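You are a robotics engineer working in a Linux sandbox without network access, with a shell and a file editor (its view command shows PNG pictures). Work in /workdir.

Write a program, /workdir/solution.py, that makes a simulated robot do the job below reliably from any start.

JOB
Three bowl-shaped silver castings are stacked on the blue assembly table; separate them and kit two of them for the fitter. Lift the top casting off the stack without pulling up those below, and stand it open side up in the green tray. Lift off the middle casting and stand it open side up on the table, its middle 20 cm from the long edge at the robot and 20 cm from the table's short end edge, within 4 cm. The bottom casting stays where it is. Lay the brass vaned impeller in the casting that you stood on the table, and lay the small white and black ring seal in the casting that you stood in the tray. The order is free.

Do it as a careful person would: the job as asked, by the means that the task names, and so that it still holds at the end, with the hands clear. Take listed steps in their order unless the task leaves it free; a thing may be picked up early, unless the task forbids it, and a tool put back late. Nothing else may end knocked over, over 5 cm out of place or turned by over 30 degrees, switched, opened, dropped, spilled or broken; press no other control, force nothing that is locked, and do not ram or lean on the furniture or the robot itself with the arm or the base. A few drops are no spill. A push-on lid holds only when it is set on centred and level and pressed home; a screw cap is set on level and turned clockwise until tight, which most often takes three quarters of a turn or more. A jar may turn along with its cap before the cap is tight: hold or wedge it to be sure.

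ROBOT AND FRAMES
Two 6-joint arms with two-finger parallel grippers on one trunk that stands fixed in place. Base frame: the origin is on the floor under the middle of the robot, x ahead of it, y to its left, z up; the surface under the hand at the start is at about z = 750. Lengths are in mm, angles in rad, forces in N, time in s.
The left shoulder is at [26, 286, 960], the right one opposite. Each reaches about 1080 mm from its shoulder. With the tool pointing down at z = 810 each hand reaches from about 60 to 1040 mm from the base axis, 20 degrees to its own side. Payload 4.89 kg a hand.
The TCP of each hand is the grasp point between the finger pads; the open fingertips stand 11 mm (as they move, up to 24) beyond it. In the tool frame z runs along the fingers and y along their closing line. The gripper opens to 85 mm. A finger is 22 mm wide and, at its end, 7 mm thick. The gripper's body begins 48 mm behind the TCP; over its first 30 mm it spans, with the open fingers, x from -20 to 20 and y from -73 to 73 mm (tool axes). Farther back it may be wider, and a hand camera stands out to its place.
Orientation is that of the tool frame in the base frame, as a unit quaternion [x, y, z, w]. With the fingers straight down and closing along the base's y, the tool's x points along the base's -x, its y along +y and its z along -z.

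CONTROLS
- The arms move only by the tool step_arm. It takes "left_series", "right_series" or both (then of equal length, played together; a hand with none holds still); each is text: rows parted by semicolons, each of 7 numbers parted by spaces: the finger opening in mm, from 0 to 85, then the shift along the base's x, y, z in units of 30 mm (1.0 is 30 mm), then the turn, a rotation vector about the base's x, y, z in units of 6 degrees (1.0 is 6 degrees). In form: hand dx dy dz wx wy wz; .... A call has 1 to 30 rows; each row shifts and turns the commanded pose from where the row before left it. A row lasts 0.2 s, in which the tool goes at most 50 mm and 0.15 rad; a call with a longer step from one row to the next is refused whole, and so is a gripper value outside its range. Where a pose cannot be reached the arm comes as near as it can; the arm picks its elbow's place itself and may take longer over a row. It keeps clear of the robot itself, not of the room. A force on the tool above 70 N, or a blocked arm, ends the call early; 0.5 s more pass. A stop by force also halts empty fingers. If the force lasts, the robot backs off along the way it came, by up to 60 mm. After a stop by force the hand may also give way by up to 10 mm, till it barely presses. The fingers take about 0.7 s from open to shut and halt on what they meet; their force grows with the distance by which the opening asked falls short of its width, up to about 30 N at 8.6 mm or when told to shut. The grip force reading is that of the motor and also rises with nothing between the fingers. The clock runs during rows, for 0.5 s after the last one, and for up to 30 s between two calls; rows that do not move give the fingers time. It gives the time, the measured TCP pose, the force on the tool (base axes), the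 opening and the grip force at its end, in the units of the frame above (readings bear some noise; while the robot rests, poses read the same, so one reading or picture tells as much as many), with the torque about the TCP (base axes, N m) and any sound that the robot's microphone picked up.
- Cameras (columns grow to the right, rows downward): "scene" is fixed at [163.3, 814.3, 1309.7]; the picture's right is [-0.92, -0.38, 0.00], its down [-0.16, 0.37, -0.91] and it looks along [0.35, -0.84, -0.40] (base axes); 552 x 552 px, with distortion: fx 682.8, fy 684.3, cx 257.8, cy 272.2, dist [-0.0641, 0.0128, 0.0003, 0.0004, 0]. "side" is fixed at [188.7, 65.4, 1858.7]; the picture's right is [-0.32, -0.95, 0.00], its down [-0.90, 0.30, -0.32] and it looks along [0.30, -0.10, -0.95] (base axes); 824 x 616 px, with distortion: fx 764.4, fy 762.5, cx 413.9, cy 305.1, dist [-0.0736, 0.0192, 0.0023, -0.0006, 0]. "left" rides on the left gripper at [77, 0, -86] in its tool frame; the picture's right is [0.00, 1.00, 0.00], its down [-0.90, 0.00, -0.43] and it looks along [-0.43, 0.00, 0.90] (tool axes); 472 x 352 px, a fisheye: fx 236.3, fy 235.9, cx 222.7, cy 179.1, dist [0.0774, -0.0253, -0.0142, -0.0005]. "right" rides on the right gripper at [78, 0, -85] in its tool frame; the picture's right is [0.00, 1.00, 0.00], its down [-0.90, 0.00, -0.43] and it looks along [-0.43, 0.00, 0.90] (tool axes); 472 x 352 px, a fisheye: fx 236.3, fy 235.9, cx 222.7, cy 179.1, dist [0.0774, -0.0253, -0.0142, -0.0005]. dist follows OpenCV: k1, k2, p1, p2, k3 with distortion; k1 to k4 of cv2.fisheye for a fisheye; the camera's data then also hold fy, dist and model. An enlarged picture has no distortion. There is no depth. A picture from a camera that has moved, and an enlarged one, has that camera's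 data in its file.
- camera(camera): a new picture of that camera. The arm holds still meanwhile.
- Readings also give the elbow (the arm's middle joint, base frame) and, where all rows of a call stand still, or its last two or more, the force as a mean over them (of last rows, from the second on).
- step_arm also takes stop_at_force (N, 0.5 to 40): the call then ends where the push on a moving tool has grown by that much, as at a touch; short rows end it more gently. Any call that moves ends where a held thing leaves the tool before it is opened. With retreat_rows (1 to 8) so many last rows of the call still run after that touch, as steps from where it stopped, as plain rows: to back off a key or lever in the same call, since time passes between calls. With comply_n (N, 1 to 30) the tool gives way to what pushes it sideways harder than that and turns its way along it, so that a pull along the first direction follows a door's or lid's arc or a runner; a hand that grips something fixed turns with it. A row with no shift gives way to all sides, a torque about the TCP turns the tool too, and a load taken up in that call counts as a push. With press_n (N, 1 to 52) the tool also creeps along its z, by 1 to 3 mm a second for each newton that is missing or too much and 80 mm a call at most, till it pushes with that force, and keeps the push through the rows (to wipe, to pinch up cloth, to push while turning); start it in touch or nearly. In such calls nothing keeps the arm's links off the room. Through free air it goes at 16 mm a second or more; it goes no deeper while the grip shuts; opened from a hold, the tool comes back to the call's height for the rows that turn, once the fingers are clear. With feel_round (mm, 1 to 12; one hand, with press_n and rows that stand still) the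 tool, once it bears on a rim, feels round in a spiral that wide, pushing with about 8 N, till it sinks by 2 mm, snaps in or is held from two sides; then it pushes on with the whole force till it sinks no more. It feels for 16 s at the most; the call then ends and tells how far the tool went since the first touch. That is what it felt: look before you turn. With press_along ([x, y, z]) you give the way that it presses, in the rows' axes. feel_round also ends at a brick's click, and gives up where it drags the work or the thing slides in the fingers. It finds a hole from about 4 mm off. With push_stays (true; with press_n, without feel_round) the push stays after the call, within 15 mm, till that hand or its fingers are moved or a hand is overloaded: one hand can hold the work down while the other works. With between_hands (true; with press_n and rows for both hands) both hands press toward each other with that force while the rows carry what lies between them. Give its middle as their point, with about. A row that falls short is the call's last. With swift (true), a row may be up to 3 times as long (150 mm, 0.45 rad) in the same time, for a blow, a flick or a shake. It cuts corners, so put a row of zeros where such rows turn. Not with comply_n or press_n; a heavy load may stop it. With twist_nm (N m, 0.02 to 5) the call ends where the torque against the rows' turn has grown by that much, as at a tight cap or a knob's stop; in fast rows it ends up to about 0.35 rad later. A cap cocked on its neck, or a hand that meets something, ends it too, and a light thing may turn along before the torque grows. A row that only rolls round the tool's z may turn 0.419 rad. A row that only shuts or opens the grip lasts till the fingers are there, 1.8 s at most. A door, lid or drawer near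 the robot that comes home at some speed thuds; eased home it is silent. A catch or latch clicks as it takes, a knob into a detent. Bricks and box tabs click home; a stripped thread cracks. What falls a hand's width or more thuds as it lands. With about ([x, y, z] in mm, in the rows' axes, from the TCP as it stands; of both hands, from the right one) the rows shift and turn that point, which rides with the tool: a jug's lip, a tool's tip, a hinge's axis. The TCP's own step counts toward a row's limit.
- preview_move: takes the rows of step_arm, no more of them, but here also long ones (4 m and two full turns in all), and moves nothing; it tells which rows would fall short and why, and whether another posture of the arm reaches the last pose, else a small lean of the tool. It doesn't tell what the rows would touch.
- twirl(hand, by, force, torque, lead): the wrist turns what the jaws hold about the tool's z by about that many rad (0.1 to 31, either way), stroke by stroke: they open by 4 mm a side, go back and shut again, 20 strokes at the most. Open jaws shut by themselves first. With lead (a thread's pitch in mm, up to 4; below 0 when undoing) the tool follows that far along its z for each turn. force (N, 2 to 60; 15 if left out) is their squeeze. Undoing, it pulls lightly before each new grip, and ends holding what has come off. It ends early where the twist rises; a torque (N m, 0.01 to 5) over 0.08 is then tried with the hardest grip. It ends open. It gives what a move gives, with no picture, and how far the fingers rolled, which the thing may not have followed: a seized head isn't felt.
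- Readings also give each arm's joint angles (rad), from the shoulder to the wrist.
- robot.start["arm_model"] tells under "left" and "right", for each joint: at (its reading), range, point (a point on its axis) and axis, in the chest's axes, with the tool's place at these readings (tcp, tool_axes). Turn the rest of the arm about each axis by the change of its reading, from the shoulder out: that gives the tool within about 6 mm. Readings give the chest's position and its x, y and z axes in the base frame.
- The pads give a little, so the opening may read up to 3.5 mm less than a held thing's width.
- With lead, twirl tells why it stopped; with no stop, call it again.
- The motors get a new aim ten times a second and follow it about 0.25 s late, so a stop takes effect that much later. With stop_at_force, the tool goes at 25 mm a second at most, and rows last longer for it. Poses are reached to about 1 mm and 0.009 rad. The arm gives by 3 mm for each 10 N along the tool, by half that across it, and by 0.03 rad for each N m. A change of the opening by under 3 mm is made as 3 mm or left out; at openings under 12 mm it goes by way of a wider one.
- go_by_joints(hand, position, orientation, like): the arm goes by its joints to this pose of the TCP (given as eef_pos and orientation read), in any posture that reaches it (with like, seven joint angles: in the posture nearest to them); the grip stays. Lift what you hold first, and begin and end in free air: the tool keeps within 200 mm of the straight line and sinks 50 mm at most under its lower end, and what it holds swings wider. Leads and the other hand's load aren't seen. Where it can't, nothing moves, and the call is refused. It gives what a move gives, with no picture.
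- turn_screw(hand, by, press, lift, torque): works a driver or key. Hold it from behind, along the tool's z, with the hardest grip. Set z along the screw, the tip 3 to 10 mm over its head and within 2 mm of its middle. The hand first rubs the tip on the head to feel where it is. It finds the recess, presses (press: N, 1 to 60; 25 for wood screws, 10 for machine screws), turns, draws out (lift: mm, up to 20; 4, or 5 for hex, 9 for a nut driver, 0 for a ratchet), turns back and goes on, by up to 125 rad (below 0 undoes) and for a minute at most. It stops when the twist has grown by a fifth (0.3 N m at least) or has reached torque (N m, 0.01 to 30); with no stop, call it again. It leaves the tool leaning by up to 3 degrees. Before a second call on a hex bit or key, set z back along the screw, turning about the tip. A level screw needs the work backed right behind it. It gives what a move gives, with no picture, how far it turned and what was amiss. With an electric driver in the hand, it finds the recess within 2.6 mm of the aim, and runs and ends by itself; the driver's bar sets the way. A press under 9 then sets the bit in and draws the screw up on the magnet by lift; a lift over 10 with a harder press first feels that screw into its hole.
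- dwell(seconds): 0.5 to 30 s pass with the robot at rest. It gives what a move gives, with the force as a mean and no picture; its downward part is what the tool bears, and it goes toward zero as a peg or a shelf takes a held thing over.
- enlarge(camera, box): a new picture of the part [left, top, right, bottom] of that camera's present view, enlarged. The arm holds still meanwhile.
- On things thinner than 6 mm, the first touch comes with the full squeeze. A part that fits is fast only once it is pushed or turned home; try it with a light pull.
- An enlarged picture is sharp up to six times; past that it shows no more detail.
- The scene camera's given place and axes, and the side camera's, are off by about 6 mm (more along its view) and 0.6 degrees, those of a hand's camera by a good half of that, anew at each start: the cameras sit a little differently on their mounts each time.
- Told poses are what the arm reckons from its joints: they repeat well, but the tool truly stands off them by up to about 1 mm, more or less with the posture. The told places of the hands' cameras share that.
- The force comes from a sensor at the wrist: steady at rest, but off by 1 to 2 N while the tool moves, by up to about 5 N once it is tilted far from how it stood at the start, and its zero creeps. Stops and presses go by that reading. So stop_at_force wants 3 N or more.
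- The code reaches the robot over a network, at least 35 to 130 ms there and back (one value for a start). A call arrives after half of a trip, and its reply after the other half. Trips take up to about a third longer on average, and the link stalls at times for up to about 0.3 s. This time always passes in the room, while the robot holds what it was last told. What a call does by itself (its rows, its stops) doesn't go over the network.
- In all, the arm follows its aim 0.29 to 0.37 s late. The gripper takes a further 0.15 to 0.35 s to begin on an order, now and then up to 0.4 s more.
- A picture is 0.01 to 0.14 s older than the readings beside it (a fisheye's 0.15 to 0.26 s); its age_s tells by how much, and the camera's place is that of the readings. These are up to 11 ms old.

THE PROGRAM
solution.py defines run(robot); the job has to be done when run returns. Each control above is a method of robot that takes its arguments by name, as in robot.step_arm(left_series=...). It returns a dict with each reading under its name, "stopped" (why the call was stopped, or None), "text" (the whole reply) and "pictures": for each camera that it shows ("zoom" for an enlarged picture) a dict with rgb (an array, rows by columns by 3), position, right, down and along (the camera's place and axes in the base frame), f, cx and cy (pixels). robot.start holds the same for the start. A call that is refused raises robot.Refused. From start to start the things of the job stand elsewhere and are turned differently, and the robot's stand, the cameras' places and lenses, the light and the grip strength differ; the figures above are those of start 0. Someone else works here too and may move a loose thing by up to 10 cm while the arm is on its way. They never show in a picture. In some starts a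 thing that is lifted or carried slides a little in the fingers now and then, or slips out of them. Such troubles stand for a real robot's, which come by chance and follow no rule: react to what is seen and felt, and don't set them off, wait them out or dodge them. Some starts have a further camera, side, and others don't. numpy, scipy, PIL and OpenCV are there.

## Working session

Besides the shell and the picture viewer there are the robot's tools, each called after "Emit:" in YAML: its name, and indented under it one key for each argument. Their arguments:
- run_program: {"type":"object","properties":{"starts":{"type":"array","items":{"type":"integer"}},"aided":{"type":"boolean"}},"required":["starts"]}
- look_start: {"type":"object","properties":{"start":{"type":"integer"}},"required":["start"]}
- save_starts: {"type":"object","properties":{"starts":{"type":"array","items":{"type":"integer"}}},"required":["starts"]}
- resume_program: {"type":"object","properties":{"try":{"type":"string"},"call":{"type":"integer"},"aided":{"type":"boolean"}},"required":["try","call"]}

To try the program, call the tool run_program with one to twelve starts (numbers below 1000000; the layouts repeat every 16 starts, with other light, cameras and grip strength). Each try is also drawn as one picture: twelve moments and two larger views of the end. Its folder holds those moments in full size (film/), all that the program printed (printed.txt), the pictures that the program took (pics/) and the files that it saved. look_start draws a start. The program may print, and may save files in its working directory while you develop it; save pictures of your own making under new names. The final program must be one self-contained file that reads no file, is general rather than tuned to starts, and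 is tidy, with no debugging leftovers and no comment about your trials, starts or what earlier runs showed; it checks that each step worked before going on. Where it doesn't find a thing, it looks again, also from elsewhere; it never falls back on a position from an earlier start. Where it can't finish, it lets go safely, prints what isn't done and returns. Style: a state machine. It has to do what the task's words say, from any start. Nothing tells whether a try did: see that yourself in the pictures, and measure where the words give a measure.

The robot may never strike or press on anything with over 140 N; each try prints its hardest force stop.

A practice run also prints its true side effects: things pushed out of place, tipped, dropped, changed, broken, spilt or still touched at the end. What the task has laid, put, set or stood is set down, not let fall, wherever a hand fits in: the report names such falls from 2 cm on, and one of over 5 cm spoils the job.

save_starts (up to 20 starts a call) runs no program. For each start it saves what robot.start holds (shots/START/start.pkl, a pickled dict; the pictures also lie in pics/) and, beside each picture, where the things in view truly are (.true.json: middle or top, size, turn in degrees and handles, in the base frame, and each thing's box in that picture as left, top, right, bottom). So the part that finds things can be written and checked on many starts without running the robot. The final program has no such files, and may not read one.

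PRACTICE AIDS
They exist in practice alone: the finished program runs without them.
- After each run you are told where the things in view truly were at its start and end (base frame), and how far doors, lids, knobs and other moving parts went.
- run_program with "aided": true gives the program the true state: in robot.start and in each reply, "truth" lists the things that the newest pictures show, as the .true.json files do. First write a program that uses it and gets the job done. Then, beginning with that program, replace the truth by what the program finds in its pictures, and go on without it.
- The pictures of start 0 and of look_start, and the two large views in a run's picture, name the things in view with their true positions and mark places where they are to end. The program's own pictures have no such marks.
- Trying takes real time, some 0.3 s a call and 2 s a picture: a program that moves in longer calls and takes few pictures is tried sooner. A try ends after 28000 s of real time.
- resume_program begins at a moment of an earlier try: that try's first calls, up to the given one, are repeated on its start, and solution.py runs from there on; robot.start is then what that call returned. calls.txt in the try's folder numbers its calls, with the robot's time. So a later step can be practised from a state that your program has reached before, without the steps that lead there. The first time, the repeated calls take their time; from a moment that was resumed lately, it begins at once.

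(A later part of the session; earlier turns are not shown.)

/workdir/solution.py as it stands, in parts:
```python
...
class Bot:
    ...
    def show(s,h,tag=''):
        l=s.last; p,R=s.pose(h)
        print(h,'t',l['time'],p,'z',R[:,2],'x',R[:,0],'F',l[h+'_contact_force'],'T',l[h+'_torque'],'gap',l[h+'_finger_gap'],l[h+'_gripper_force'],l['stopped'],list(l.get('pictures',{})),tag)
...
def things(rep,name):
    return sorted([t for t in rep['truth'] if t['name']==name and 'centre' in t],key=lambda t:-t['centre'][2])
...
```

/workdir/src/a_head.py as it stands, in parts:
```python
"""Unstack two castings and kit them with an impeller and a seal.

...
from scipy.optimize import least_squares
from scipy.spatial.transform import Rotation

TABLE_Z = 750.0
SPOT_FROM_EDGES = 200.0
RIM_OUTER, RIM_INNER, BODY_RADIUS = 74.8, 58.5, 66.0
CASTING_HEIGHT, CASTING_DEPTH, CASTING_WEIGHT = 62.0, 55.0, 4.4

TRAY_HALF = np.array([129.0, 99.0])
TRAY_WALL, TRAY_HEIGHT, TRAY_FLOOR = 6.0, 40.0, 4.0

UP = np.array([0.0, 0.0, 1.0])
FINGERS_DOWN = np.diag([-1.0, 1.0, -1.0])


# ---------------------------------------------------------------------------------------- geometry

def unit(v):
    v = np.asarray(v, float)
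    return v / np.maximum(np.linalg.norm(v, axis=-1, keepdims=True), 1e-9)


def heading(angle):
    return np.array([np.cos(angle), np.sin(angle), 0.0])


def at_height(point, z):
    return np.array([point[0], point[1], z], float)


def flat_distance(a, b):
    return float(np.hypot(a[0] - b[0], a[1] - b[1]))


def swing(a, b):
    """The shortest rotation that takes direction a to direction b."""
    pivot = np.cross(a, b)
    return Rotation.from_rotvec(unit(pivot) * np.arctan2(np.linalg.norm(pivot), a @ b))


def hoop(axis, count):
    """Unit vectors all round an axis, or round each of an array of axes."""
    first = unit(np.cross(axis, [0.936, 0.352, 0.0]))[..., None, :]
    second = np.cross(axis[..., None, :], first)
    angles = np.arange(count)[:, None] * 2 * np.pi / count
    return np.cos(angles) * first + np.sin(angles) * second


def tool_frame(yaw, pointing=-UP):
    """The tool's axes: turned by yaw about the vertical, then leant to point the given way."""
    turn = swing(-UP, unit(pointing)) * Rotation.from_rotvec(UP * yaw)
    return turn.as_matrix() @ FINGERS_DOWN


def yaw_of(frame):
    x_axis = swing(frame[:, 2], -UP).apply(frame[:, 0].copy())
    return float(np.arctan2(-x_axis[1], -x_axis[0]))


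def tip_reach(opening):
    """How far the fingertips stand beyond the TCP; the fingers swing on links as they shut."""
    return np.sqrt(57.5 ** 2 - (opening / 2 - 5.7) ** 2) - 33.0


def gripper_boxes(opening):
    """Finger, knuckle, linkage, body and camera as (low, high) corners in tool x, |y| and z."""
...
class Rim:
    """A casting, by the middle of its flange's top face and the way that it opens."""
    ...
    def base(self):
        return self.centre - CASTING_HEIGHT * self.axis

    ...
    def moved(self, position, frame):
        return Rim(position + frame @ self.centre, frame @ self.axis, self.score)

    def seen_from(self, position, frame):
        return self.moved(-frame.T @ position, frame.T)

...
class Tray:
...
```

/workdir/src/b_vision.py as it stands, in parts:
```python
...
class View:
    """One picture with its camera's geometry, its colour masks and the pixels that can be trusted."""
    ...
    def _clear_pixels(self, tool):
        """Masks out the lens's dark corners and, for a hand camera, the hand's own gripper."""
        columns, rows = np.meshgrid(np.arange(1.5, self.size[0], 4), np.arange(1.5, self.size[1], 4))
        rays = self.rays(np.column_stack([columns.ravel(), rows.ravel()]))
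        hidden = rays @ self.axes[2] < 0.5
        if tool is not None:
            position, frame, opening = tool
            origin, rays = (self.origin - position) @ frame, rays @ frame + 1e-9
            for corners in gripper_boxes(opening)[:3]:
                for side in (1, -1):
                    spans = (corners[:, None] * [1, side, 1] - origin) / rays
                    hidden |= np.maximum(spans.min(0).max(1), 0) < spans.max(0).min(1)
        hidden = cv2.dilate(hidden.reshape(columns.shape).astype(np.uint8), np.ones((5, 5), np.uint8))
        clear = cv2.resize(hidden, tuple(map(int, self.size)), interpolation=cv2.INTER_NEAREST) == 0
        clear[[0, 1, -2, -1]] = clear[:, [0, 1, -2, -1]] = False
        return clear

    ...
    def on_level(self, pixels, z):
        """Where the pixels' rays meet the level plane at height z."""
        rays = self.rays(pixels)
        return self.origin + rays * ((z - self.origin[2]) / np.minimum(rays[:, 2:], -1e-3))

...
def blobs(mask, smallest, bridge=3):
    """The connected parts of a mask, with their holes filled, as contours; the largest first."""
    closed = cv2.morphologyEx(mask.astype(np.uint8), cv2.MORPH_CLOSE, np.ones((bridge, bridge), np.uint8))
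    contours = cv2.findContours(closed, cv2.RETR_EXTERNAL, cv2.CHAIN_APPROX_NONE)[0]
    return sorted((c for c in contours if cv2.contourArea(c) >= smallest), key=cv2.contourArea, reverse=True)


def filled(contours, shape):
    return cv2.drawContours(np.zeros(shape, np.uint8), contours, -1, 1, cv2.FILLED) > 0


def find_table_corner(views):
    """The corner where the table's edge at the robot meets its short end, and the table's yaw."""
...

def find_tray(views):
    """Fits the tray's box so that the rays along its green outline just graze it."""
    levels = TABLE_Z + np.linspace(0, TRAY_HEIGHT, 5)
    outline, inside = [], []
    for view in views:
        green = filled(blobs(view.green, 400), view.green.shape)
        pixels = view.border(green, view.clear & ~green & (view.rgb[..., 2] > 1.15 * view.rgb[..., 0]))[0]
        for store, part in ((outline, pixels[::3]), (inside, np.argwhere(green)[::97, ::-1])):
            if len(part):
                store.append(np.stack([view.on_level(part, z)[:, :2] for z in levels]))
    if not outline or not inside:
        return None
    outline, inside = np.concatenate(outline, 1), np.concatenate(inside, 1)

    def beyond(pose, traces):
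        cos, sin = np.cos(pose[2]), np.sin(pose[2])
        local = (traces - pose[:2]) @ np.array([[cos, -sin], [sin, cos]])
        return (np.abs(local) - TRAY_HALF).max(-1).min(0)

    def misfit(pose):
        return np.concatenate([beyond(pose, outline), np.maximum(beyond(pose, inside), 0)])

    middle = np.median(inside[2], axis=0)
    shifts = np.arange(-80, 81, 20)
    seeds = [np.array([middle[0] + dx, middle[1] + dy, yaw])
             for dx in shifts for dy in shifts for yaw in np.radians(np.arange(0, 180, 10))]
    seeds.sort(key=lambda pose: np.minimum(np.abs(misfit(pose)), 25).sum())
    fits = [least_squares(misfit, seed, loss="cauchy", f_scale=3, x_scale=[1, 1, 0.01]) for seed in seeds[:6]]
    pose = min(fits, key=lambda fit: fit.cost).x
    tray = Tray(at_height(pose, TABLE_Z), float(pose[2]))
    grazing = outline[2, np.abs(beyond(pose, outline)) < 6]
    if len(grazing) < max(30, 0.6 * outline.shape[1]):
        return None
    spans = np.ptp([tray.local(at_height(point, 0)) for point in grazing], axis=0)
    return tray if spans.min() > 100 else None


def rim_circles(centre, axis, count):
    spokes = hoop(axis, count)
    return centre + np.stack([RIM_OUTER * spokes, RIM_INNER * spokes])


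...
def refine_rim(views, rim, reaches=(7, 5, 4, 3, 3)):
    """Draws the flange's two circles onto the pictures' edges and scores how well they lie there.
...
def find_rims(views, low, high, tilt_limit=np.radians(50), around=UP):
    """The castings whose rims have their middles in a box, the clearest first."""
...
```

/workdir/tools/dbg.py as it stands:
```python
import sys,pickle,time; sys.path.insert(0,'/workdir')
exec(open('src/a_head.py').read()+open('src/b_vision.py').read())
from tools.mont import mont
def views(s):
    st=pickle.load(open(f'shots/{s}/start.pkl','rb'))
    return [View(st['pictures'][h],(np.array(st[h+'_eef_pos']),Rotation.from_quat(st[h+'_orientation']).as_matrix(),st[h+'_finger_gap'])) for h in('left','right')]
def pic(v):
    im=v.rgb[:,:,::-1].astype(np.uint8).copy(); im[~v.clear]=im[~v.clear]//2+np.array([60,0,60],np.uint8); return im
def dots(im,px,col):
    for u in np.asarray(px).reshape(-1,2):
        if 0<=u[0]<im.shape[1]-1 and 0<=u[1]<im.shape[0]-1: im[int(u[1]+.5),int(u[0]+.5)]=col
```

```bash
cd /workdir; python3 - <<'E'
import re,pickle
print([k for k in pickle.load(open('runs/003_start0/held1.pkl','rb'))])
p='src/a_head.py'; s=open(p).read()
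s=s.replace("TRAY_HALF = np.array([129.0, 99.0])\nTRAY_WALL, TRAY_HEIGHT, TRAY_FLOOR = 6.0, 40.0, 4.0","TRAY_HALF = np.array([135.0, 105.0])\nTRAY_LIP, TRAY_WALL, TRAY_HEIGHT, TRAY_FLOOR = 6.0, 11.0, 40.0, 4.0")
s=s.replace("FINGERS_DOWN = np.diag([-1.0, 1.0, -1.0])\n","FINGERS_DOWN = np.diag([-1.0, 1.0, -1.0])\nCAMERA_IN_TOOL = np.array([77.0, 0.0, -86.0])\nSIGHT_IN_TOOL = np.array([-0.2, 0.0, 0.98])\n")
open(p,'w').write(s)
p='src/b_vision.py'; s=open(p).read()
a=s.index('def find_tray'); b=s.index('def rim_circles')
s=s[:a]+'''def find_tray(views):
    """Fits the tray's box so that the rays along its green outline just graze it."""
    levels = np.linspace(0, 1, 5)
    halves = TRAY_HALF - TRAY_LIP * (1 - levels)[:, None, None]
    traces, on_outline, errors = [], [], []
    for view in views:
        green = filled(blobs(view.green, 500), view.green.shape)
        border = view.border(green, view.clear & ~green & (view.rgb[..., 2] > 1.15 * view.rgb[..., 0]))[0][::3]
        pixels = np.vstack([border, np.argwhere(green)[::97, ::-1]])
        if len(border):
            trace = np.stack([view.on_level(pixels, TABLE_Z + TRAY_HEIGHT * level) for level in levels])
            traces.append(trace[..., :2])
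            on_outline.append(np.arange(len(pixels)) < len(border))
            errors.append(2 + 0.007 * ((trace[2] - view.origin) ** 2).sum(1) / (view.origin[2] - trace[2, :, 2]))
    if not traces:
        return None
    traces, on_outline, errors = np.concatenate(traces, 1), np.concatenate(on_outline), np.concatenate(errors)

    def local(pose):
        cos, sin = np.cos(pose[2]), np.sin(pose[2])
        return (traces - pose[:2]) @ np.array([[cos, -sin], [sin, cos]])

    def misfit(pose):
        beyond = (np.abs(local(pose)) - halves).max(-1).min(0) / errors
        return np.where(on_outline, beyond, np.maximum(beyond, 0))

    middle = np.median(traces[2], axis=0)
    shifts = np.arange(-120, 121, 20)
    seeds = [np.array([middle[0] + dx, middle[1] + dy, yaw])
             for dx in shifts for dy in shifts for yaw in np.radians(np.arange(0, 180, 10))]
    seeds.sort(key=lambda pose: np.minimum(np.abs(misfit(pose)), 6).sum())
    fits = [least_squares(misfit, seed, loss="cauchy", f_scale=0.7, x_scale=[1, 1, 0.01]) for seed in seeds[:12]]
    pose = min(fits, key=lambda fit: fit.cost).x
    grazing = on_outline & (np.abs(misfit(pose)) < 1.5)
    on_end = (np.abs(local(pose)[-1]) - TRAY_HALF).argmax(1) == 0
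    if grazing.sum() < 0.55 * on_outline.sum() or min((grazing & on_end).sum(), (grazing & ~on_end).sum()) < 10:
        return None
    return Tray(at_height(pose, TABLE_Z), float(pose[2]))


'''+s[b:]
s=s.replace("position, frame, opening = tool","position, frame, boxes = tool").replace("for corners in gripper_boxes(opening)[:3]:","for corners in boxes:")
open(p,'w').write(s)
for p in ('tools/t_vis.py','tools/dbg.py'):
    s=open(p).read().replace("st[h+'_finger_gap'])","gripper_boxes(st[h+'_finger_gap'])[:3])"); open(p,'w').write(s)
E
python3 tools/t_vis.py t $(seq 0 47) | awk '{printf "%s | ", $0} END {print ""}' | sed -e 's/tray //g' -e 's/[()]//g'
cat > src/c_hand.py <<'E'
# ------------------------------------------------------------------------------------------ motion

class Setback(Exception):
    """A step did not turn out as it should."""


@dataclass
class Part:
    """A small round part: its size, how it is gripped and found, and where its foot was last seen."""
    radius: float
    height: float
    opening: float
    grip_height: float
    find: object
    foot: object = None

    @property
    def foot_reach(self):
        """How far beyond the TCP the foot is while the part is held."""
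        return tip_reach(2 * self.radius) + self.grip_height

    def outline(self):
        return np.vstack([self.foot + self.height * UP + r * hoop(UP, 24) for r in (self.radius, self.radius / 2)])


class Hand:
    """One arm with its gripper and camera. The load is a Part, or a Rim in the tool's frame."""

    def __init__(self, robot, side):
        self.robot, self.side = robot, side
        self.reading = robot.start
        self.opening = float(np.clip(self.gap, 0, 85))
        self.load = None

    @property
    def position(self):
        return np.array(self.reading[f"{self.side}_eef_pos"], float)

    @property
    def frame(self):
        return Rotation.from_quat(self.reading[f"{self.side}_orientation"]).as_matrix()

    @property
    def gap(self):
        return float(self.reading[f"{self.side}_finger_gap"])

    def boxes(self, opening=None):
        """The gripper's boxes, with one more in front for a part that it holds."""
        boxes = gripper_boxes(min(self.gap, 85) if opening is None else opening)
        if isinstance(self.load, Part):
            radius, reach = self.load.radius, self.load.foot_reach
            boxes = np.vstack([[[[-radius, 0, reach - self.load.height], [radius, radius, reach]]], boxes])
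        return boxes

    def view(self, picture):
        return View(picture, (self.position, self.frame, self.boxes()[:-2]))

    def look(self):
        return self.view(self.robot.camera(camera=self.side)["pictures"][self.side])

    def clearance(self, position, frame, cloud, opening=None):
        """The least distance from the gripper and its load, at this pose, to a cloud of points."""
        local = (cloud - position) @ frame
        local = local[np.linalg.norm(local, axis=1) < 300]
        if not len(local):
            return 100.0
        folded = np.column_stack([local[:, 0], np.abs(local[:, 1]), local[:, 2]])[:, None]
        boxes = self.boxes(opening)
        least = np.linalg.norm(folded - np.clip(folded, boxes[:, 0], boxes[:, 1]), axis=2).min()
        if isinstance(self.load, Rim):
            height = (local - self.load.base) @ self.load.axis
            radial = np.linalg.norm(np.cross(local - self.load.base, self.load.axis), axis=1)
            radius = np.where(height > CASTING_HEIGHT - 20, RIM_OUTER, BODY_RADIUS)
            least = min(least, np.hypot(np.maximum(radial - radius, 0), np.maximum(-height, 0)).min())
        return float(least)

    def _play(self, steps, **options):
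        """Plays rows of (shift, turn); gives the reason if the robot stopped early."""
        rows = [" ".join(f"{v:.4f}" for v in (self.opening, *(shift / 30), *(np.degrees(turn) / 6)))
                for shift, turn in steps]
        for first in range(0, len(rows), 30):
            series = {f"{self.side}_series": "; ".join(rows[first:first + 30])}
            self.reading = self.robot.step_arm(**series, **options)
            if self.reading["stopped"]:
                return self.reading["stopped"]
        return None

    def _rest(self, rows):
        return [(np.zeros(3), np.zeros(3))] * rows

    def set_opening(self, opening):
        self.opening = float(opening)
        self._play(self._rest(3))

    def upward_force(self):
        self._play(self._rest(3))
        return self.reading.get(f"{self.side}_mean force", self.reading[f"{self.side}_contact_force"])[2]

    def glide(self, poses, stride=None):
        """Goes through a list of (position, frame), easing in and out, and comes to rest."""
        stride, turn_stride = stride or (22.0 if self.load else 40.0), 0.07 if self.load else 0.12
        positions = np.array([self.position] + [pose[0] for pose in poses])
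        frames = Rotation.from_matrix([self.frame] + [pose[1] for pose in poses])
        lengths = np.maximum(np.linalg.norm(np.diff(positions, axis=0), axis=1) / stride,
                             (frames[1:] * frames[:-1].inv()).magnitude() / turn_stride)
        marks = np.concatenate([[0], np.cumsum(lengths + 1e-6)])
        count = int(np.ceil(marks[-1])) + 2
        pace = np.cumsum(np.minimum(1, np.minimum(np.arange(1, count + 1), np.arange(count, 0, -1)) / 3))
        times = np.concatenate([[0], pace / pace[-1]]) * marks[-1]
        way = np.column_stack([np.interp(times, marks, column) for column in positions.T])
        turns = Slerp(marks, frames)(times)
        stopped = self._play(list(zip(np.diff(way, axis=0), (turns[1:] * turns[:-1].inv()).as_rotvec())) + self._rest(1))
        if stopped:
            raise Setback(stopped)
        askew = (Rotation.from_matrix(self.frame) * frames[-1].inv()).magnitude()
        if np.linalg.norm(self.position - positions[-1]) > 8 or askew > 0.08:
            raise Setback(f"the {self.side} hand did not get to {positions[-1].round()}")

    def shift(self, offset, stride=None):
        self.glide([(self.position + offset, self.frame)], stride)

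    def feel(self, target, force=4.0, stride=2.5):
        """Goes slowly and straight toward a point; tells whether it met something on the way."""
        offset = target - self.position
        count = int(np.ceil(np.linalg.norm(offset) / stride + 1e-6))
        return bool(self._play([(offset / count, np.zeros(3))] * count, stop_at_force=force))

    def travel(self, position, frame, cloud):
        """Goes to a pose on a low arc that keeps the gripper and its load clear of the cloud."""
        pivot = self.load.base if isinstance(self.load, Rim) else np.zeros(3)
        start, end = self.position + self.frame @ pivot, position + frame @ pivot
        first_yaw, last_yaw = yaw_of(self.frame), yaw_of(frame)
        shares = np.linspace(0, 1, 3 + int(max(flat_distance(start, end) / 15, abs(last_yaw - first_yaw) / 0.15)))
        frames = [tool_frame(first_yaw + s * (last_yaw - first_yaw), (1 - s) * self.frame[:, 2] + s * frame[:, 2])
                  for s in shares]
        points = start + shares[:, None] * (end - start)
        for point, axes in zip(points, frames):
            while self.clearance(point - axes @ pivot, axes, cloud) < TRAVEL_MARGIN:
                point[2] += 5
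        heights = points[:, 2].copy()
        for i in range(len(points)):
            for j in range(i + 2, len(points)):
                points[i:j + 1, 2] = np.maximum(points[i:j + 1, 2], np.linspace(heights[i], heights[j], j - i + 1))
        self.glide([(point - axes @ pivot, axes) for point, axes in zip(points, frames)] + [(position, frame)])


E
cat > src/d_job.py <<'E'
# ----------------------------------------------------------------------------------- state machine

class State(Enum):
    SURVEY = auto()
    CHOOSE = auto()
    FIND_CASTING = auto()
    GRIP_CASTING = auto()
    CARRY_CASTING = auto()
    STAND_CASTING = auto()
    CHECK_CASTING = auto()
    FIND_PART = auto()
    GRIP_PART = auto()
    CARRY_PART = auto()
    LAY_PART = auto()
    CHECK_PART = auto()
    RECOVER = auto()
    INSPECT = auto()
    FINISH = auto()
    END = auto()


@dataclass
class Task:
    """One thing to be moved. With aside, its next trip only goes to a free place on the table."""
    thing: str
    hand: Hand
    words: str
    casting: str
    done: bool = False
    aside: bool = False
    setbacks: int = 0

    @property
    def open(self):
        return not self.done and self.setbacks <= MOST_SETBACKS


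class Job:
    def __init__(self, robot):
        self.robot = robot
        self.hands = left, right = Hand(robot, "left"), Hand(robot, "right")
        self.tasks = {task.thing: task for task in (
            Task("top", left, "stand the top casting in the tray", "top"),
            Task("middle", right, "stand the middle casting on its spot", "middle"),
            Task("impeller", right, "lay the impeller in the casting on the table", "middle"),
            Task("seal", left, "lay the seal in the casting in the tray", "top"))}
        self.parts = {"impeller": Part(30.0, 15.5, 80.0, 5.0, find_impellers),
                      "seal": Part(13.0, 18.0, 50.0, 4.0, find_seals)}
        self.castings = {}
        self.corner = self.table_yaw = self.tray = None
        self.task = self.tasks["top"]
        self.lost = {"table", "tray", "top", "impeller", "seal"}
        self.grip_pose = self.place = None
        self.inspections = 0

    def run(self):
        state = State.SURVEY
        while state is not State.END:
            try:
                state = getattr(self, state.name.lower())()
            except (Setback, self.robot.Refused) as trouble:
                print(f"{state.name} ({self.task.thing}): {trouble}")
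                self.task.setbacks += 1
                if state is State.FINISH:
                    state = State.END
                elif self.task.setbacks > MOST_SETBACKS + 3:
                    state = State.FINISH
                else:
                    state = State.RECOVER
        for task in self.tasks.values():
            print(f"{'done' if task.done else 'NOT DONE'}: {task.words}")

    # ---- what is known of the table

    @property
    def hand(self):
        return self.task.hand

    def on_table(self, ahead, aside):
        return self.corner + ahead * heading(self.table_yaw) + aside * heading(self.table_yaw + np.pi / 2)

    @property
    def spot(self):
        return self.on_table(SPOT_FROM_EDGES, SPOT_FROM_EDGES)

    def over_table(self, point):
        if self.corner is None:
            return False
        offset = point - self.corner
        inside = min(offset @ heading(self.table_yaw), offset @ heading(self.table_yaw + np.pi / 2)) > 0
        return inside and np.all(point[:2] > WORK_LOW[:2]) and np.all(point[:2] < WORK_HIGH[:2])

    def support(self, point):
        """The height of what a part at this place would lie on."""
        rims = [rim for rim in self.castings.values() if flat_distance(point, rim.centre) < RIM_INNER]
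        if rims:
            return max(rim.centre[2] for rim in rims) - CASTING_DEPTH
        return TABLE_Z + (TRAY_FLOOR if self.tray and self.tray.room(point) > 0 else 0)

    def obstacles(self, without=None):
        """Points on all the known things. A casting that is only guessed at counts as taller."""
        held = self.task.thing if self.hand.load else None
        clouds = [np.zeros((0, 3))] + ([self.tray.outline()] if self.tray else [])
        for name, rim in self.castings.items():
            if name not in (without, held):
                clouds += [rim.outline()] + ([] if rim.score else [rim.outline() + 20 * UP])
        clouds += [part.outline() for name, part in self.parts.items()
                   if name not in (without, held) and part.foot is not None]
        return np.vstack(clouds)

    def free_place(self, radius):
        """The nearest place on the table with room for a thing of this radius and a hand."""
        cloud = np.vstack([self.obstacles(self.task.thing), self.spot + RIM_OUTER * hoop(UP, 36), self.spot])
        places = [self.on_table(ahead, aside) for ahead in np.arange(radius + 50, 480, 15)
                  for aside in np.arange(radius + 50, 600, 15)]
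        places = [p for p in places if self.support(p) == TABLE_Z and (not self.tray or self.tray.room(p) < 0)]
        return max(places, key=lambda p: min(np.linalg.norm((cloud - p)[:, :2], axis=1).min(), radius + 50)
                   - 0.03 * flat_distance(p, self.hand.position))

    def note_casting(self, name, rim):
        """Keeps a casting's pose and, while it is on the stack, guesses at those below it."""
        self.castings[name] = rim
        self.lost.discard(name)
        below = STACK[STACK.index(name) + 1:]
        for depth, other in enumerate(below):
            if other not in self.castings or (not self.castings[other].score and self.on_stack(rim)):
                self.castings[other] = Rim(rim.base - depth * CASTING_HEIGHT * UP, UP)

    def on_stack(self, rim):
        return rim.lowest > TABLE_Z + 35 and flat_distance(rim.centre, self.castings["bottom"].centre) < RIM_OUTER

    def is_another(self, name, rim):
        return any(np.linalg.norm(rim.centre - other.centre) < 32
                   for key, other in self.castings.items() if key != name)

    def stands_right(self, name):
        rim = self.castings[name]
        if name == "top":
            level, placed = TABLE_Z + TRAY_FLOOR, self.tray.room(rim.centre) > BODY_RADIUS - 8
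        else:
            level, placed = TABLE_Z, flat_distance(rim.centre, self.spot) < 22
        return placed and rim.tilt < np.radians(6) and abs(rim.base[2] - level) < 9

    # ---- moving and looking

    def go(self, position, frame, hand=None):
        (hand or self.hand).travel(position, frame, self.obstacles())

    def park(self, hand):
        if np.linalg.norm(hand.position - PARKING[hand.side]) > 10:
            self.go(PARKING[hand.side], FINGERS_DOWN, hand)

    def make_way(self, hand):
        for other in self.hands:
            if other is not hand:
                self.park(other)

    def stance(self, point):
        """The tool's frame for work over a point. Far out on its own side the left hand leans
        inward, so that its wrist keeps off what stands beyond the tray."""
        if self.hand.side == "left" and point[1] > 100:
            return tool_frame(-np.pi / 2, [0, np.sin(WRIST_LEAN), -np.cos(WRIST_LEAN)])
        return FINGERS_DOWN

    def look_at(self, point, frame, distance, sidestep=0.0):
        camera = point - frame @ (SIGHT_IN_TOOL * distance + [0, sidestep, 0])
        self.go(camera - frame @ CAMERA_IN_TOOL, frame)
        return self.hand.look()

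    def locate_casting(self, name):
        """Measures a casting in two close pictures, and gives the pictures."""
        guess = self.castings[name]
        for _ in range(2):
            frame = self.stance(guess.centre) if guess.tilt < 0.25 else tool_frame(0, -guess.axis - 0.3 * UP)
            views = [self.look_at(guess.centre, frame, 260)]
            rims = self.rims_near(name, views, guess, [115, 115, 60])
            if not rims or rims[0].score < 0.45:
                break
            guess = rims[0]
            if flat_distance(guess.centre, self.castings[name].centre) > 45:
                self.castings[name] = guess
                views = [self.look_at(guess.centre, frame, 260)]
            views.append(self.look_at(guess.centre, frame, 215, 45 * np.sign(frame[1, 1] + frame[0, 1])))
            rims = self.rims_near(name, views, guess, [20, 20, 25])
            if rims and rims[0].score > CLEAR_RIM:
                self.note_casting(name, rims[0])
                return views
        self.lost.add(name)
        raise Setback(f"the {name} casting is not where it was")

    def rims_near(self, name, views, guess, span):
        return [rim for rim in find_rims(views, guess.centre - span, guess.centre + span) if not self.is_another(name, rim)]

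    def parts_in(self, name, view):
        """Sightings of a part in a view, each on the level that it must be lying on."""
        levels = {TABLE_Z} | {rim.centre[2] - CASTING_DEPTH for rim in self.castings.values() if rim.score}
        found = []
        for level in sorted(levels):
            if all(level - other > 15 for other in levels if other < level):
                found += [(at_height(foot, self.support(foot)), score) for foot, score in self.parts[name].find(view, level)
                          if self.over_table(foot) and abs(self.support(foot) - level) <= 15]
        return [foot for foot, _ in sorted(found, key=lambda f: -f[1])]

    def part_near(self, name, view, point, reach):
        return next((foot for foot in self.parts_in(name, view) if flat_distance(foot, point) < reach), None)

    # ---- states: finding things and choosing the next step

    def survey(self):
        """Looks from one lookout after the other until nothing is missing."""
        views = []
        if self.corner is None:
            views = [hand.view(self.robot.start["pictures"][hand.side])
                     for hand in self.hands if hand.reading is self.robot.start and hand.side in self.robot.start["pictures"]]
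        for count, (side, x, y) in enumerate(LOOKOUTS):
            hand = next(hand for hand in self.hands if hand.side == side)
            self.make_way(hand)
            self.go(np.array([x, y, LOOKOUT_Z]), FINGERS_DOWN, hand)
            views.append(hand.look())
            if count:
                self.spot_things(views, 0.7 if count < 3 else 0.5)
            if count and not self.lost:
                return State.CHOOSE
        self.spot_things(self.fixed_views(), 0.7)
        for name in sorted(self.lost):
            print(f"not found: {name}")
        return State.CHOOSE

    def fixed_views(self):
        return [View(self.robot.camera(camera=name)["pictures"][name])
                for name in ("scene", "side") if name in self.robot.start["pictures"]]

    def spot_things(self, views, least_score):
        if "table" in self.lost and (found := find_table_corner(views)):
            self.corner, self.table_yaw = found
            self.lost.remove("table")
        if "tray" in self.lost and (found := find_tray(views)):
            self.tray = found
            self.lost.remove("tray")
        for name in self.lost & set(STACK):
            low = at_height(WORK_LOW, TABLE_Z + CASTING_HEIGHT * (1 if self.castings else 2) - 5)
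            rims = [rim for rim in find_rims(views[-2:], low, WORK_HIGH)
                    if rim.score > least_score and self.over_table(rim.centre) and not self.is_another(name, rim)]
            if rims:
                self.note_casting(name, rims[0])
        for name in self.lost & set(self.parts):
            for view in reversed(views):
                if feet := self.parts_in(name, view):
                    self.parts[name].foot = feet[0]
                    self.lost.remove(name)
                    break

    def can_start(self, task):
        needs = {"top": {"table", "tray"}, "middle": {"table"}}.get(task.thing, set()) | {task.thing}
        if not task.open or needs & self.lost:
            return False
        if task.thing == "middle":
            return "top" in self.castings and not self.on_stack(self.castings["top"])
        return task.thing == "top" or self.tasks[task.casting].done

    def choose(self):
        task = next((task for task in self.tasks.values() if self.can_start(task)), None)
        if task is None:
            return State.INSPECT if self.inspections < 2 else State.FINISH
        if task.thing in STACK:
            for name, part in self.parts.items():
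                if self.tasks[name].open and name not in self.lost and self.in_the_way(part, task.thing):
                    task = self.tasks[name]
                    task.aside = True
                    break
        self.task = task
        self.make_way(task.hand)
        return State.FIND_CASTING if task.thing in STACK else State.FIND_PART

    def in_the_way(self, part, casting):
        if part.foot[2] > TABLE_Z + TRAY_FLOOR:
            return False
        if casting == "top":
            return self.tray.room(part.foot) > 0
        return flat_distance(part.foot, self.spot) < BODY_RADIUS + part.radius + 10

    # ---- states: a casting

    def find_casting(self):
        self.hand.set_opening(85)
        self.locate_casting(self.task.thing)
        if self.stands_right(self.task.thing):
            self.task.done = True
            return State.CHOOSE
        return State.GRIP_CASTING

    def plan_rim_grip(self, rim):
        """Grips the wall, if it can at the rim's high side. The fingers slant in under the flange at
        the angle at which the casting hangs in them, so that shutting them does not twist it."""
        cloud = self.obstacles(self.task.thing)
        options = []
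        for outward in hoop(rim.axis, 72):
            z_axis = -(np.cos(GRIP_SLANT) * rim.axis + np.sin(GRIP_SLANT) * outward)
            y_axis = np.sin(GRIP_SLANT) * rim.axis - np.cos(GRIP_SLANT) * outward
            position = rim.centre + (RIM_OUTER + RIM_INNER) / 2 * outward - 3 * rim.axis + GRIP_DEPTH * z_axis
            for sign in (1, -1):
                frame = np.column_stack([np.cross(sign * y_axis, z_axis), sign * y_axis, z_axis])
                if abs(yaw_of(frame)) < YAW_LIMIT:
                    room = self.hand.clearance(position, frame, cloud, WALL_OPENING)
                    merit = min(room, 10) + 30 * outward[2] + 2 * outward @ HAND_SIDE - 0.3 * abs(yaw_of(frame))
                    options.append((merit - 100 * (room < 2), position, frame))
        merit, position, frame = max(options, key=lambda option: option[0])
        if merit < -50:
            raise Setback("there is no room for the fingers at the rim")
        return position, frame

    def grip_casting(self):
        hand, name = self.hand, self.task.thing
        rim = self.castings[name]
        position, frame = self.plan_rim_grip(rim)
        hand.set_opening(WALL_OPENING)
        self.go(position - 65 * frame[:, 2], frame)
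        seen = refine_rim([hand.look()], rim)
        if seen.score < CLEAR_RIM - 0.15 or np.linalg.norm(seen.centre - rim.centre) > 6:
            raise Setback("the casting has moved")
        if hand.feel(position, force=5.0, stride=3.5):
            raise Setback("the fingers met something on the way down")
        empty = hand.upward_force()
        hand.set_opening(0)
        if not WALL_GAP[0] < hand.gap < WALL_GAP[1]:
            raise Setback(f"the fingers shut to {hand.gap:.0f} mm, which is not the wall")
        hand.shift(22 * UP, stride=5)
        weight = empty - hand.upward_force()
        if weight > 1.7 * CASTING_WEIGHT:
            hand.feel(position)
            raise Setback(f"it weighs {weight:.1f} N, so the one below is coming along")
        hand.load = rim.seen_from(position, frame)
        return State.CARRY_CASTING

    def measure_held_casting(self):
        """Sees how the casting hangs in the fingers by now, and gives the picture."""
        hand = self.hand
        if hand.gap < WALL_GAP[0]:
            raise Setback("the casting is no longer in the fingers")
        view = hand.look()
        expected = hand.load.moved(hand.position, hand.frame)
        seen = refine_rim([view], expected)
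        if seen.score < CLEAR_RIM - 0.15:
            rims = find_rims([view], expected.centre - 36, expected.centre + 36, np.radians(30), expected.axis)
            seen = max(rims + [seen], key=lambda rim: rim.score)
        if seen.score > 0.4:
            hand.load = seen.seen_from(hand.position, hand.frame)
        return view

    def plan_stand(self, places):
        """The place, and the hand's pose, at which the held casting stands level with most room."""
        hand, cloud = self.hand, self.obstacles()
        level = swing(hand.frame @ hand.load.axis, UP).as_matrix() @ hand.frame
        options = []
        for yaw in np.arange(-YAW_LIMIT, YAW_LIMIT, np.radians(10)):
            frame = Rotation.from_rotvec(UP * (yaw - yaw_of(level))).as_matrix() @ level
            side = unit(at_height(-frame @ hand.load.base, 0))
            for place in places:
                position = place - frame @ hand.load.base
                room = hand.clearance(position, frame, cloud, RELEASE_OPENING)
                merit = min(room, 14) + 6 * side @ HAND_SIDE + 0.05 * place @ HAND_SIDE
                options.append((merit - 2 * abs(yaw - yaw_of(level)), place, position, frame))
        return max(options, key=lambda option: option[0])[1:]

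    def standing_places(self):
        if self.task.aside:
            return [self.free_place(RIM_OUTER)]
        if self.task.thing == "middle":
            return [self.spot]
        return [self.tray.point(along, across) + TRAY_FLOOR * UP for along in (-28, 0, 28) for across in (-8, 0, 8)]

    def carry_casting(self):
        """Brings the casting, level, to just over its place, and sees that the place is still right."""
        hand = self.hand
        to_tray = self.task.thing == "top" and not self.task.aside
        hover = (TRAY_HEIGHT + 24 if to_tray else 42) * UP
        self.measure_held_casting()
        places = self.standing_places()
        for _ in range(4):
            self.place, position, frame = self.plan_stand(places)
            self.go(position + hover, frame)
            view = self.measure_held_casting()
            held = hand.load.moved(hand.position, hand.frame)
            if to_tray:
                self.check_tray(view)
                if self.tray.room(self.place) < BODY_RADIUS + 12:
                    places = self.standing_places()
                    continue
            if held.tilt < np.radians(2.5) and flat_distance(held.base, self.place) < 4:
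                return State.STAND_CASTING
            places = [self.place]
        raise Setback("the casting does not hang level over its place")

    def check_tray(self, view):
        tray = find_tray([view]) or find_tray([view] + self.fixed_views())
        if tray is None:
            raise Setback("the tray is not in sight")
        self.tray = tray

    def stand_casting(self):
        hand, name = self.hand, self.task.thing
        height = hand.load.moved(hand.position, hand.frame).lowest - self.place[2]
        landing = hand.position - height * UP
        hanging = hand.upward_force()
        touched = hand.feel(landing + 10 * UP, stride=4.0) or hand.feel(landing - 14 * UP, stride=2.0)
        if hand.gap < WALL_GAP[0]:
            raise Setback("the casting is no longer in the fingers")
        if not touched or hand.position[2] > landing[2] + 11:
            hand.shift(25 * UP, stride=8)
            raise Setback("the casting did not land at the height of its place")
        for _ in range(6):
            if hand.upward_force() - hanging > 0.7 * CASTING_WEIGHT:
                break
            hand.shift(-1.5 * UP)
        self.castings[name] = Rim(self.place + CASTING_HEIGHT * UP, UP, 1.0)
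        self.let_go(RELEASE_OPENING, 62)
        return State.CHECK_CASTING

    def let_go(self, opening, retreat):
        hand = self.hand
        hand.load = None
        hand.set_opening(opening)
        hand.shift(-retreat * hand.frame[:, 2], stride=12)

    def check_casting(self):
        name = self.task.thing
        self.hand.set_opening(85)
        views = self.locate_casting(name)
        if self.task.aside:
            self.task.aside = False
            self.lost |= {"tray"} | {part for part in self.parts if not self.tasks[part].done}
            return State.SURVEY
        if name == "top":
            self.tray = find_tray(views) or self.tray
        if not self.stands_right(name):
            raise Setback("the casting does not stand as it should")
        self.task.done = True
        if name == "middle" and not self.castings["bottom"].score:
            self.locate_casting("bottom")
        return State.CHOOSE

    # ---- states: a part

    def plan_part_grip(self, part):
        """The upright grip whose turn leaves the most room round the fingers."""
        cloud = self.obstacles(self.task.thing)
        position = part.foot + part.foot_reach * UP
        options = []
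        for opening in (part.opening, 2 * part.radius + 9):
            for yaw in np.arange(-YAW_LIMIT, YAW_LIMIT, np.radians(5)):
                frame = tool_frame(yaw)
                room = min(self.hand.clearance(position, frame, cloud, o) for o in (opening, 2 * part.radius))
                options.append((min(room, 18) + 0.2 * opening - abs(yaw - yaw_of(self.hand.frame)), room, frame, opening))
        _, room, frame, opening = max(options, key=lambda option: option[0])
        if room < 1:
            raise Setback("there is no room for the fingers round the part")
        return position, frame, opening

    def find_part(self):
        name = self.task.thing
        part = self.parts[name]
        self.hand.set_opening(85)
        foot = self.part_near(name, self.look_at(part.foot, self.stance(part.foot), 260), part.foot, 150)
        if foot is None:
            self.lost.add(name)
            raise Setback(f"the {name} is not where it was")
        part.foot = foot
        if not self.task.aside and flat_distance(foot, self.castings[self.task.casting].centre) < RIM_INNER:
            return State.CHECK_PART
        return State.GRIP_PART

    def grip_part(self):
        hand, name = self.hand, self.task.thing
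        part = self.parts[name]
        for _ in range(3):
            position, frame, opening = self.plan_part_grip(part)
            hand.set_opening(opening)
            self.go(position + 60 * UP, frame)
            foot = self.part_near(name, hand.look(), part.foot, 120)
            if foot is None:
                raise Setback(f"the {name} is not under the hand")
            moved, part.foot = flat_distance(foot, part.foot), foot
            if moved < 8:
                break
        else:
            raise Setback(f"the {name} does not keep still")
        position = part.foot + part.foot_reach * UP
        hand.glide([(position + 55 * UP, frame)])
        if hand.feel(position, force=5.0, stride=3.5):
            raise Setback("the fingers met something on the way down")
        hand.set_opening(0)
        if not 0.55 < hand.gap / (2 * part.radius) < 1.2:
            raise Setback(f"the fingers shut to {hand.gap:.0f} mm, which is not the {name}")
        hand.load = part
        hand.shift(25 * UP, stride=8)
        return State.CARRY_PART

    def still_holding(self):
        load = self.hand.load
        return self.hand.gap > (WALL_GAP[0] if isinstance(load, Rim) else load.radius)

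    def carry_part(self):
        """Brings the part over the middle of its casting, which is measured anew on the way."""
        hand, part = self.hand, self.parts[self.task.thing]
        if self.task.aside:
            self.place, frame = self.free_place(part.radius), hand.frame
        else:
            self.locate_casting(self.task.casting)
            rim = self.castings[self.task.casting]
            frame = self.stance(rim.centre)
            self.place = rim.centre - CASTING_DEPTH * UP + at_height(45 * frame[:, 2], 0)
        self.go(self.place - part.foot_reach * frame[:, 2] + (CASTING_DEPTH + 30) * UP, frame)
        if not self.still_holding():
            raise Setback(f"the {self.task.thing} is no longer in the fingers")
        if not self.task.aside:
            seen = refine_rim([hand.look()], rim)
            if seen.score < 0.45 or flat_distance(seen.centre, rim.centre) > 7:
                raise Setback("the casting has moved")
        return State.LAY_PART

    def lay_part(self):
        hand, part = self.hand, self.parts[self.task.thing]
        landing = self.place - part.foot_reach * hand.frame[:, 2]
        touched = hand.feel(landing + 16 * UP, stride=4.5) or hand.feel(landing - 4 * UP, force=3.5, stride=1.5)
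        if not self.still_holding():
            raise Setback(f"the {self.task.thing} is no longer in the fingers")
        if touched and hand.position[2] > landing[2] + 17:
            hand.shift(25 * UP, stride=8)
            raise Setback("the hand met something above the place")
        part.foot = self.place
        hand.load = None
        hand.set_opening(hand.gap + 9)
        hand.shift((CASTING_DEPTH + 25) * UP, stride=12)
        return State.CHECK_PART

    def check_part(self):
        if self.task.aside:
            self.task.aside = False
            return State.CHOOSE
        self.check_kit(self.task)
        return State.CHOOSE

    def check_kit(self, task):
        """Sees whether a casting still stands right and whether its part lies in it."""
        self.hand.set_opening(85)
        views = self.locate_casting(task.casting)
        if task.casting == "top":
            self.tray = find_tray(views) or self.tray
        self.tasks[task.casting].done = self.stands_right(task.casting)
        centre = self.castings[task.casting].centre
        feet = [foot for view in views if (foot := self.part_near(task.thing, view, centre, RIM_INNER)) is not None]
        task.done = bool(feet)
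        if not feet:
            self.lost.add(task.thing)
            raise Setback(f"the {task.thing} is not in the casting")
        self.parts[task.thing].foot = feet[0]

    # ---- states: trouble and the end

    def recover(self):
        """Goes on with what is still in the hand, or else lets go, backs off and looks again."""
        hand, task = self.hand, self.task
        hand.set_opening(hand.opening)
        if hand.load and self.still_holding():
            task.aside = task.aside or task.setbacks % 2 == 0 or not task.open
            return State.CARRY_CASTING if isinstance(hand.load, Rim) else State.CARRY_PART
        if hand.load:
            self.lost.add(task.thing)
            hand.load = None
        if hand.opening == 0:
            hand.set_opening(min(85, hand.gap + 22))
        if hand.clearance(hand.position, hand.frame, self.obstacles()) < TRAVEL_MARGIN:
            hand.shift(-60 * hand.frame[:, 2], stride=12)
        task.aside = False
        return State.SURVEY if self.lost & {task.thing, task.casting} else State.CHOOSE

    def inspect(self):
        """A last look at each kit that was made before the other."""
        self.inspections += 1
        for task in [self.tasks[name] for name in self.parts if self.tasks[name].done and self.tasks[name] is not self.task]:
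            self.task = task
            self.make_way(task.hand)
            self.check_kit(task)
        return State.CHOOSE if any(map(self.can_start, self.tasks.values())) else State.FINISH

    def finish(self):
        if self.hand.load and self.still_holding():
            self.hand.feel(at_height(self.hand.position, TABLE_Z))
            self.let_go(min(85, self.hand.gap + 20), 62)
        for hand in sorted(self.hands, key=lambda hand: hand is not self.hand):
            self.park(hand)
        return State.END


def run(robot):
    Job(robot).run()
E
python3 - <<'E'
p='/workdir/src/a_head.py'; s=open(p).read()
s=s.replace("import Rotation\n","import Rotation, Slerp\n")
s=s.replace("SIGHT_IN_TOOL = np.array([-0.2, 0.0, 0.98])\n",'''SIGHT_IN_TOOL = np.array([-0.2, 0.0, 0.98])

STACK = ("top", "middle", "bottom")
WORK_LOW, WORK_HIGH = np.array([200.0, -520.0, TABLE_Z]), np.array([920.0, 500.0, TABLE_Z + 210])
PARKING = {"left": np.array([400.0, 380.0, 1190.0]), "right": np.array([400.0, -380.0, 1190.0])}
LOOKOUT_Z = 1150.0
LOOKOUTS = (("right", 420, -220), ("left", 460, 170), ("left", 560, 120), ("right", 570, -140),
            ("right", 390, -20), ("left", 360, 260), ("right", 600, -300))
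HAND_SIDE = np.array([-0.34, -0.94, 0.0])  # the side of a casting that a hand holds if it can choose
YAW_LIMIT, WRIST_LEAN, TRAVEL_MARGIN = np.radians(110), np.radians(17), 24.0
GRIP_SLANT, GRIP_DEPTH = np.radians(19), 11.0
WALL_OPENING, RELEASE_OPENING, WALL_GAP = 48.0, 38.0, (8.0, 27.0)
CLEAR_RIM = 0.7  # the share of a rim's visible outline that must lie on edges in the pictures
MOST_SETBACKS = 6
''')
open(p,'w').write(s)
E
cat > tools/harness.py <<'E'


# ---- development harness (logging only)
import time as _time, pickle as _pickle
np.set_printoptions(precision=1, suppress=True, linewidth=200)
_plain_run = run
class _Spy:
    def __init__(s, robot):
        s._r = robot; s.start = robot.start; s.Refused = robot.Refused; s.truth = robot.start.get('truth', []); s.n = 0; s.t = 0
    def step_arm(s, **k):
        r = s._r.step_arm(**k); s.n += 1; s.t = r['time']
        h = 'left' if 'left_series' in k else 'right'
        print('      #%d t%.1f %s' % (s.n, r['time'], h[0]), np.array(r[h + '_eef_pos']), 'F', r[h + '_contact_force'], 'gap', r[h + '_finger_gap'], k.get('stop_at_force', ''), (r['stopped'] or '')[:150])
        return r
    def camera(s, **k):
        r = s._r.camera(**k); s.n += 1
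        if 'truth' in r:
            s.truth = r['truth']
            print('      #%d cam' % s.n, k['camera'], [(t['name'][:6], t['centre'], t['tilt']) for t in s.truth if 'centre' in t and t['name'][:6] in ('volute', 'brass ', 'shaft ', 'finish')])
        return r
def run(robot):
    spy = _Spy(robot); g = globals()
    def err(name, p):
        c = [np.array(t['centre']) for t in spy.truth if t['name'] == name and 'centre' in t]
        return min((p - x for x in c), key=np.linalg.norm) if c else None
    def rim_s(r): return '%s tilt %.1f score %.2f err %s' % (r.centre, np.degrees(r.tilt), r.score, err('volute casting', r.centre - 31 * r.axis))
    depth = [0]
    def wrap(name, show):
        f = g[name]
        def w(*a, **k):
            depth[0] += 1; t = _time.process_time(); r = f(*a, **k); depth[0] -= 1
            if not depth[0]: print('    %s(%d) %.1fs:' % (name, len(a[0]) if isinstance(a[0], list) else 1, _time.process_time() - t), show(r))
            return r
        g[name] = w
    wrap('find_rims', lambda r: [rim_s(x) for x in r[:3]]); wrap('refine_rim', rim_s)
    wrap('find_tray', lambda r: r and (r.centre, round(np.degrees(r.yaw)), err('finished tray', r.centre + 20 * UP)))
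    wrap('find_table_corner', str)
    wrap('find_seals', lambda r: [(p, round(q, 2), err('shaft seal', p + 9 * UP)) for p, q in r[:3]])
    wrap('find_impellers', lambda r: [(p, round(q, 2), err('brass impeller', p + 8 * UP)) for p, q in r[:3]])
    init = View.__init__
    def vinit(self, picture, tool=None):
        init(self, picture, tool); _pickle.dump((picture, tool, spy.truth), open('view_%03d.pkl' % spy.n, 'wb'))
    View.__init__ = vinit
    for st in State:
        if st is not State.END:
            def mk(f, n):
                def w(self):
                    print('  >', n, self.task.thing, 't%.0f' % spy.t); return f(self)
                return w
            setattr(Job, st.name.lower(), mk(getattr(Job, st.name.lower()), st.name))
    _plain_run(spy)
E
cat > tools/build.sh <<'E'
#!/bin/bash
cd /workdir; cat src/a_head.py src/b_vision.py src/c_hand.py src/d_job.py > solution.py
if [ "$1" != final ]; then cat tools/harness.py "$@" >> solution.py; echo "print_tail=None" >/dev/null; fi
python3 -m py_compile solution.py && rm -rf __pycache__ && wc -l solution.py
E
chmod +x tools/build.sh; tools/build.sh
```

```text
['stopped', 'text', 'taken', 'truth', 'pictures']
0 [-2.2, -0.4], -0.2 0.4s | 1 [-3.8, -0.4], -0.2 0.6s | 2 [-3.7, -1.1], -0.6 0.4s | 3 [-1.8, -7.2], -0.8 0.4s | 4 [ 0.2, -1.6], 0.7 0.5s | 5 [-6.3, -0.1], -0.1 0.4s | 6 [-1. ,  0.6], -0.3 0.5s | 7 [-1. ,  1.3], -0.6 0.5s | 8 [-3.9, -1.8], 0.2 0.3s | 9 [-0.7,  4.3], 0.5 0.4s | 10 [-0.4, -2.2], -0.1 0.6s | 11 [-1.6, -1.5], 0.7 0.3s | 12 [-2.6, -4.4], -0.4 0.4s | 13 [-1.4, -1.6], 0.5 0.4s | 14 [-1.5, -0. ], 0.1 0.5s | 15 [ 3. , -3.9], -0.6 0.3s | 16 [ 2.6, -0.1], -0.1 0.4s | 17 [-3.5, -0.5], 0.1 0.4s | 18 [-2.9,  0.8], -0.4 0.4s | 19 [-2.2, -2.1], 0.4 0.3s | 20 [-1. , -3.4], 0.0 0.5s | 21 [ 0.3, -2.7],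 0.3 0.4s | 22 [-1.6, -3.2], -0.8 0.4s | 23 [-6.7, -1.1], -0.9 0.4s | 24 [-5.3, -2.3], -0.1 0.4s | 25 [-3.7,  2. ], 0.3 0.3s | 26 [-2.6, -1.8], -0.7 0.5s | 27 [-5.6,  0.9], -0.2 0.3s | 28 [-2.8, -4.1], -0.3 0.5s | 29 [-3.1, -1.2], 0.3 0.3s | 30 [-8.7, -0.8], -0.3 0.5s | 31 [ 0. , -3.2], -0.1 0.4s | 32 [-3.2, -4.4], 0.1 0.4s | 33 [-1.4,  3.1], -0.3 0.4s | 34 [-6.3, -6. ], -0.3 0.4s | 35 [-1.9, -0.4], 0.4 0.4s | 36 [ 0.5, -0.4], 0.0 0.3s | 37 [-8.2, -0.1], 0.4 0.4s | 38 [-4.4,  1. ], -0.9 0.4s | 39 [-1.3,  0.5], -0.9 0.5s | 40 [-2.9, -2.1], 0.3 0.3s | 41 [-5.8,  1.8], 0.6 0.3s | 42 [ 1.4, -2.2], -0.8 0.5s | 43 [-1.6, -1.6], 0.3 0.4s | 44 [-3.7, -0.2], -0.1 0.5s | 45 [-1.4, -4.8], -0.2 0.4s | 46 [ 0.7, -2.4], 0.1 0.5s | 47 [-5. ,  0.6], -0.5 0.4s | 
1255 solution.py
```

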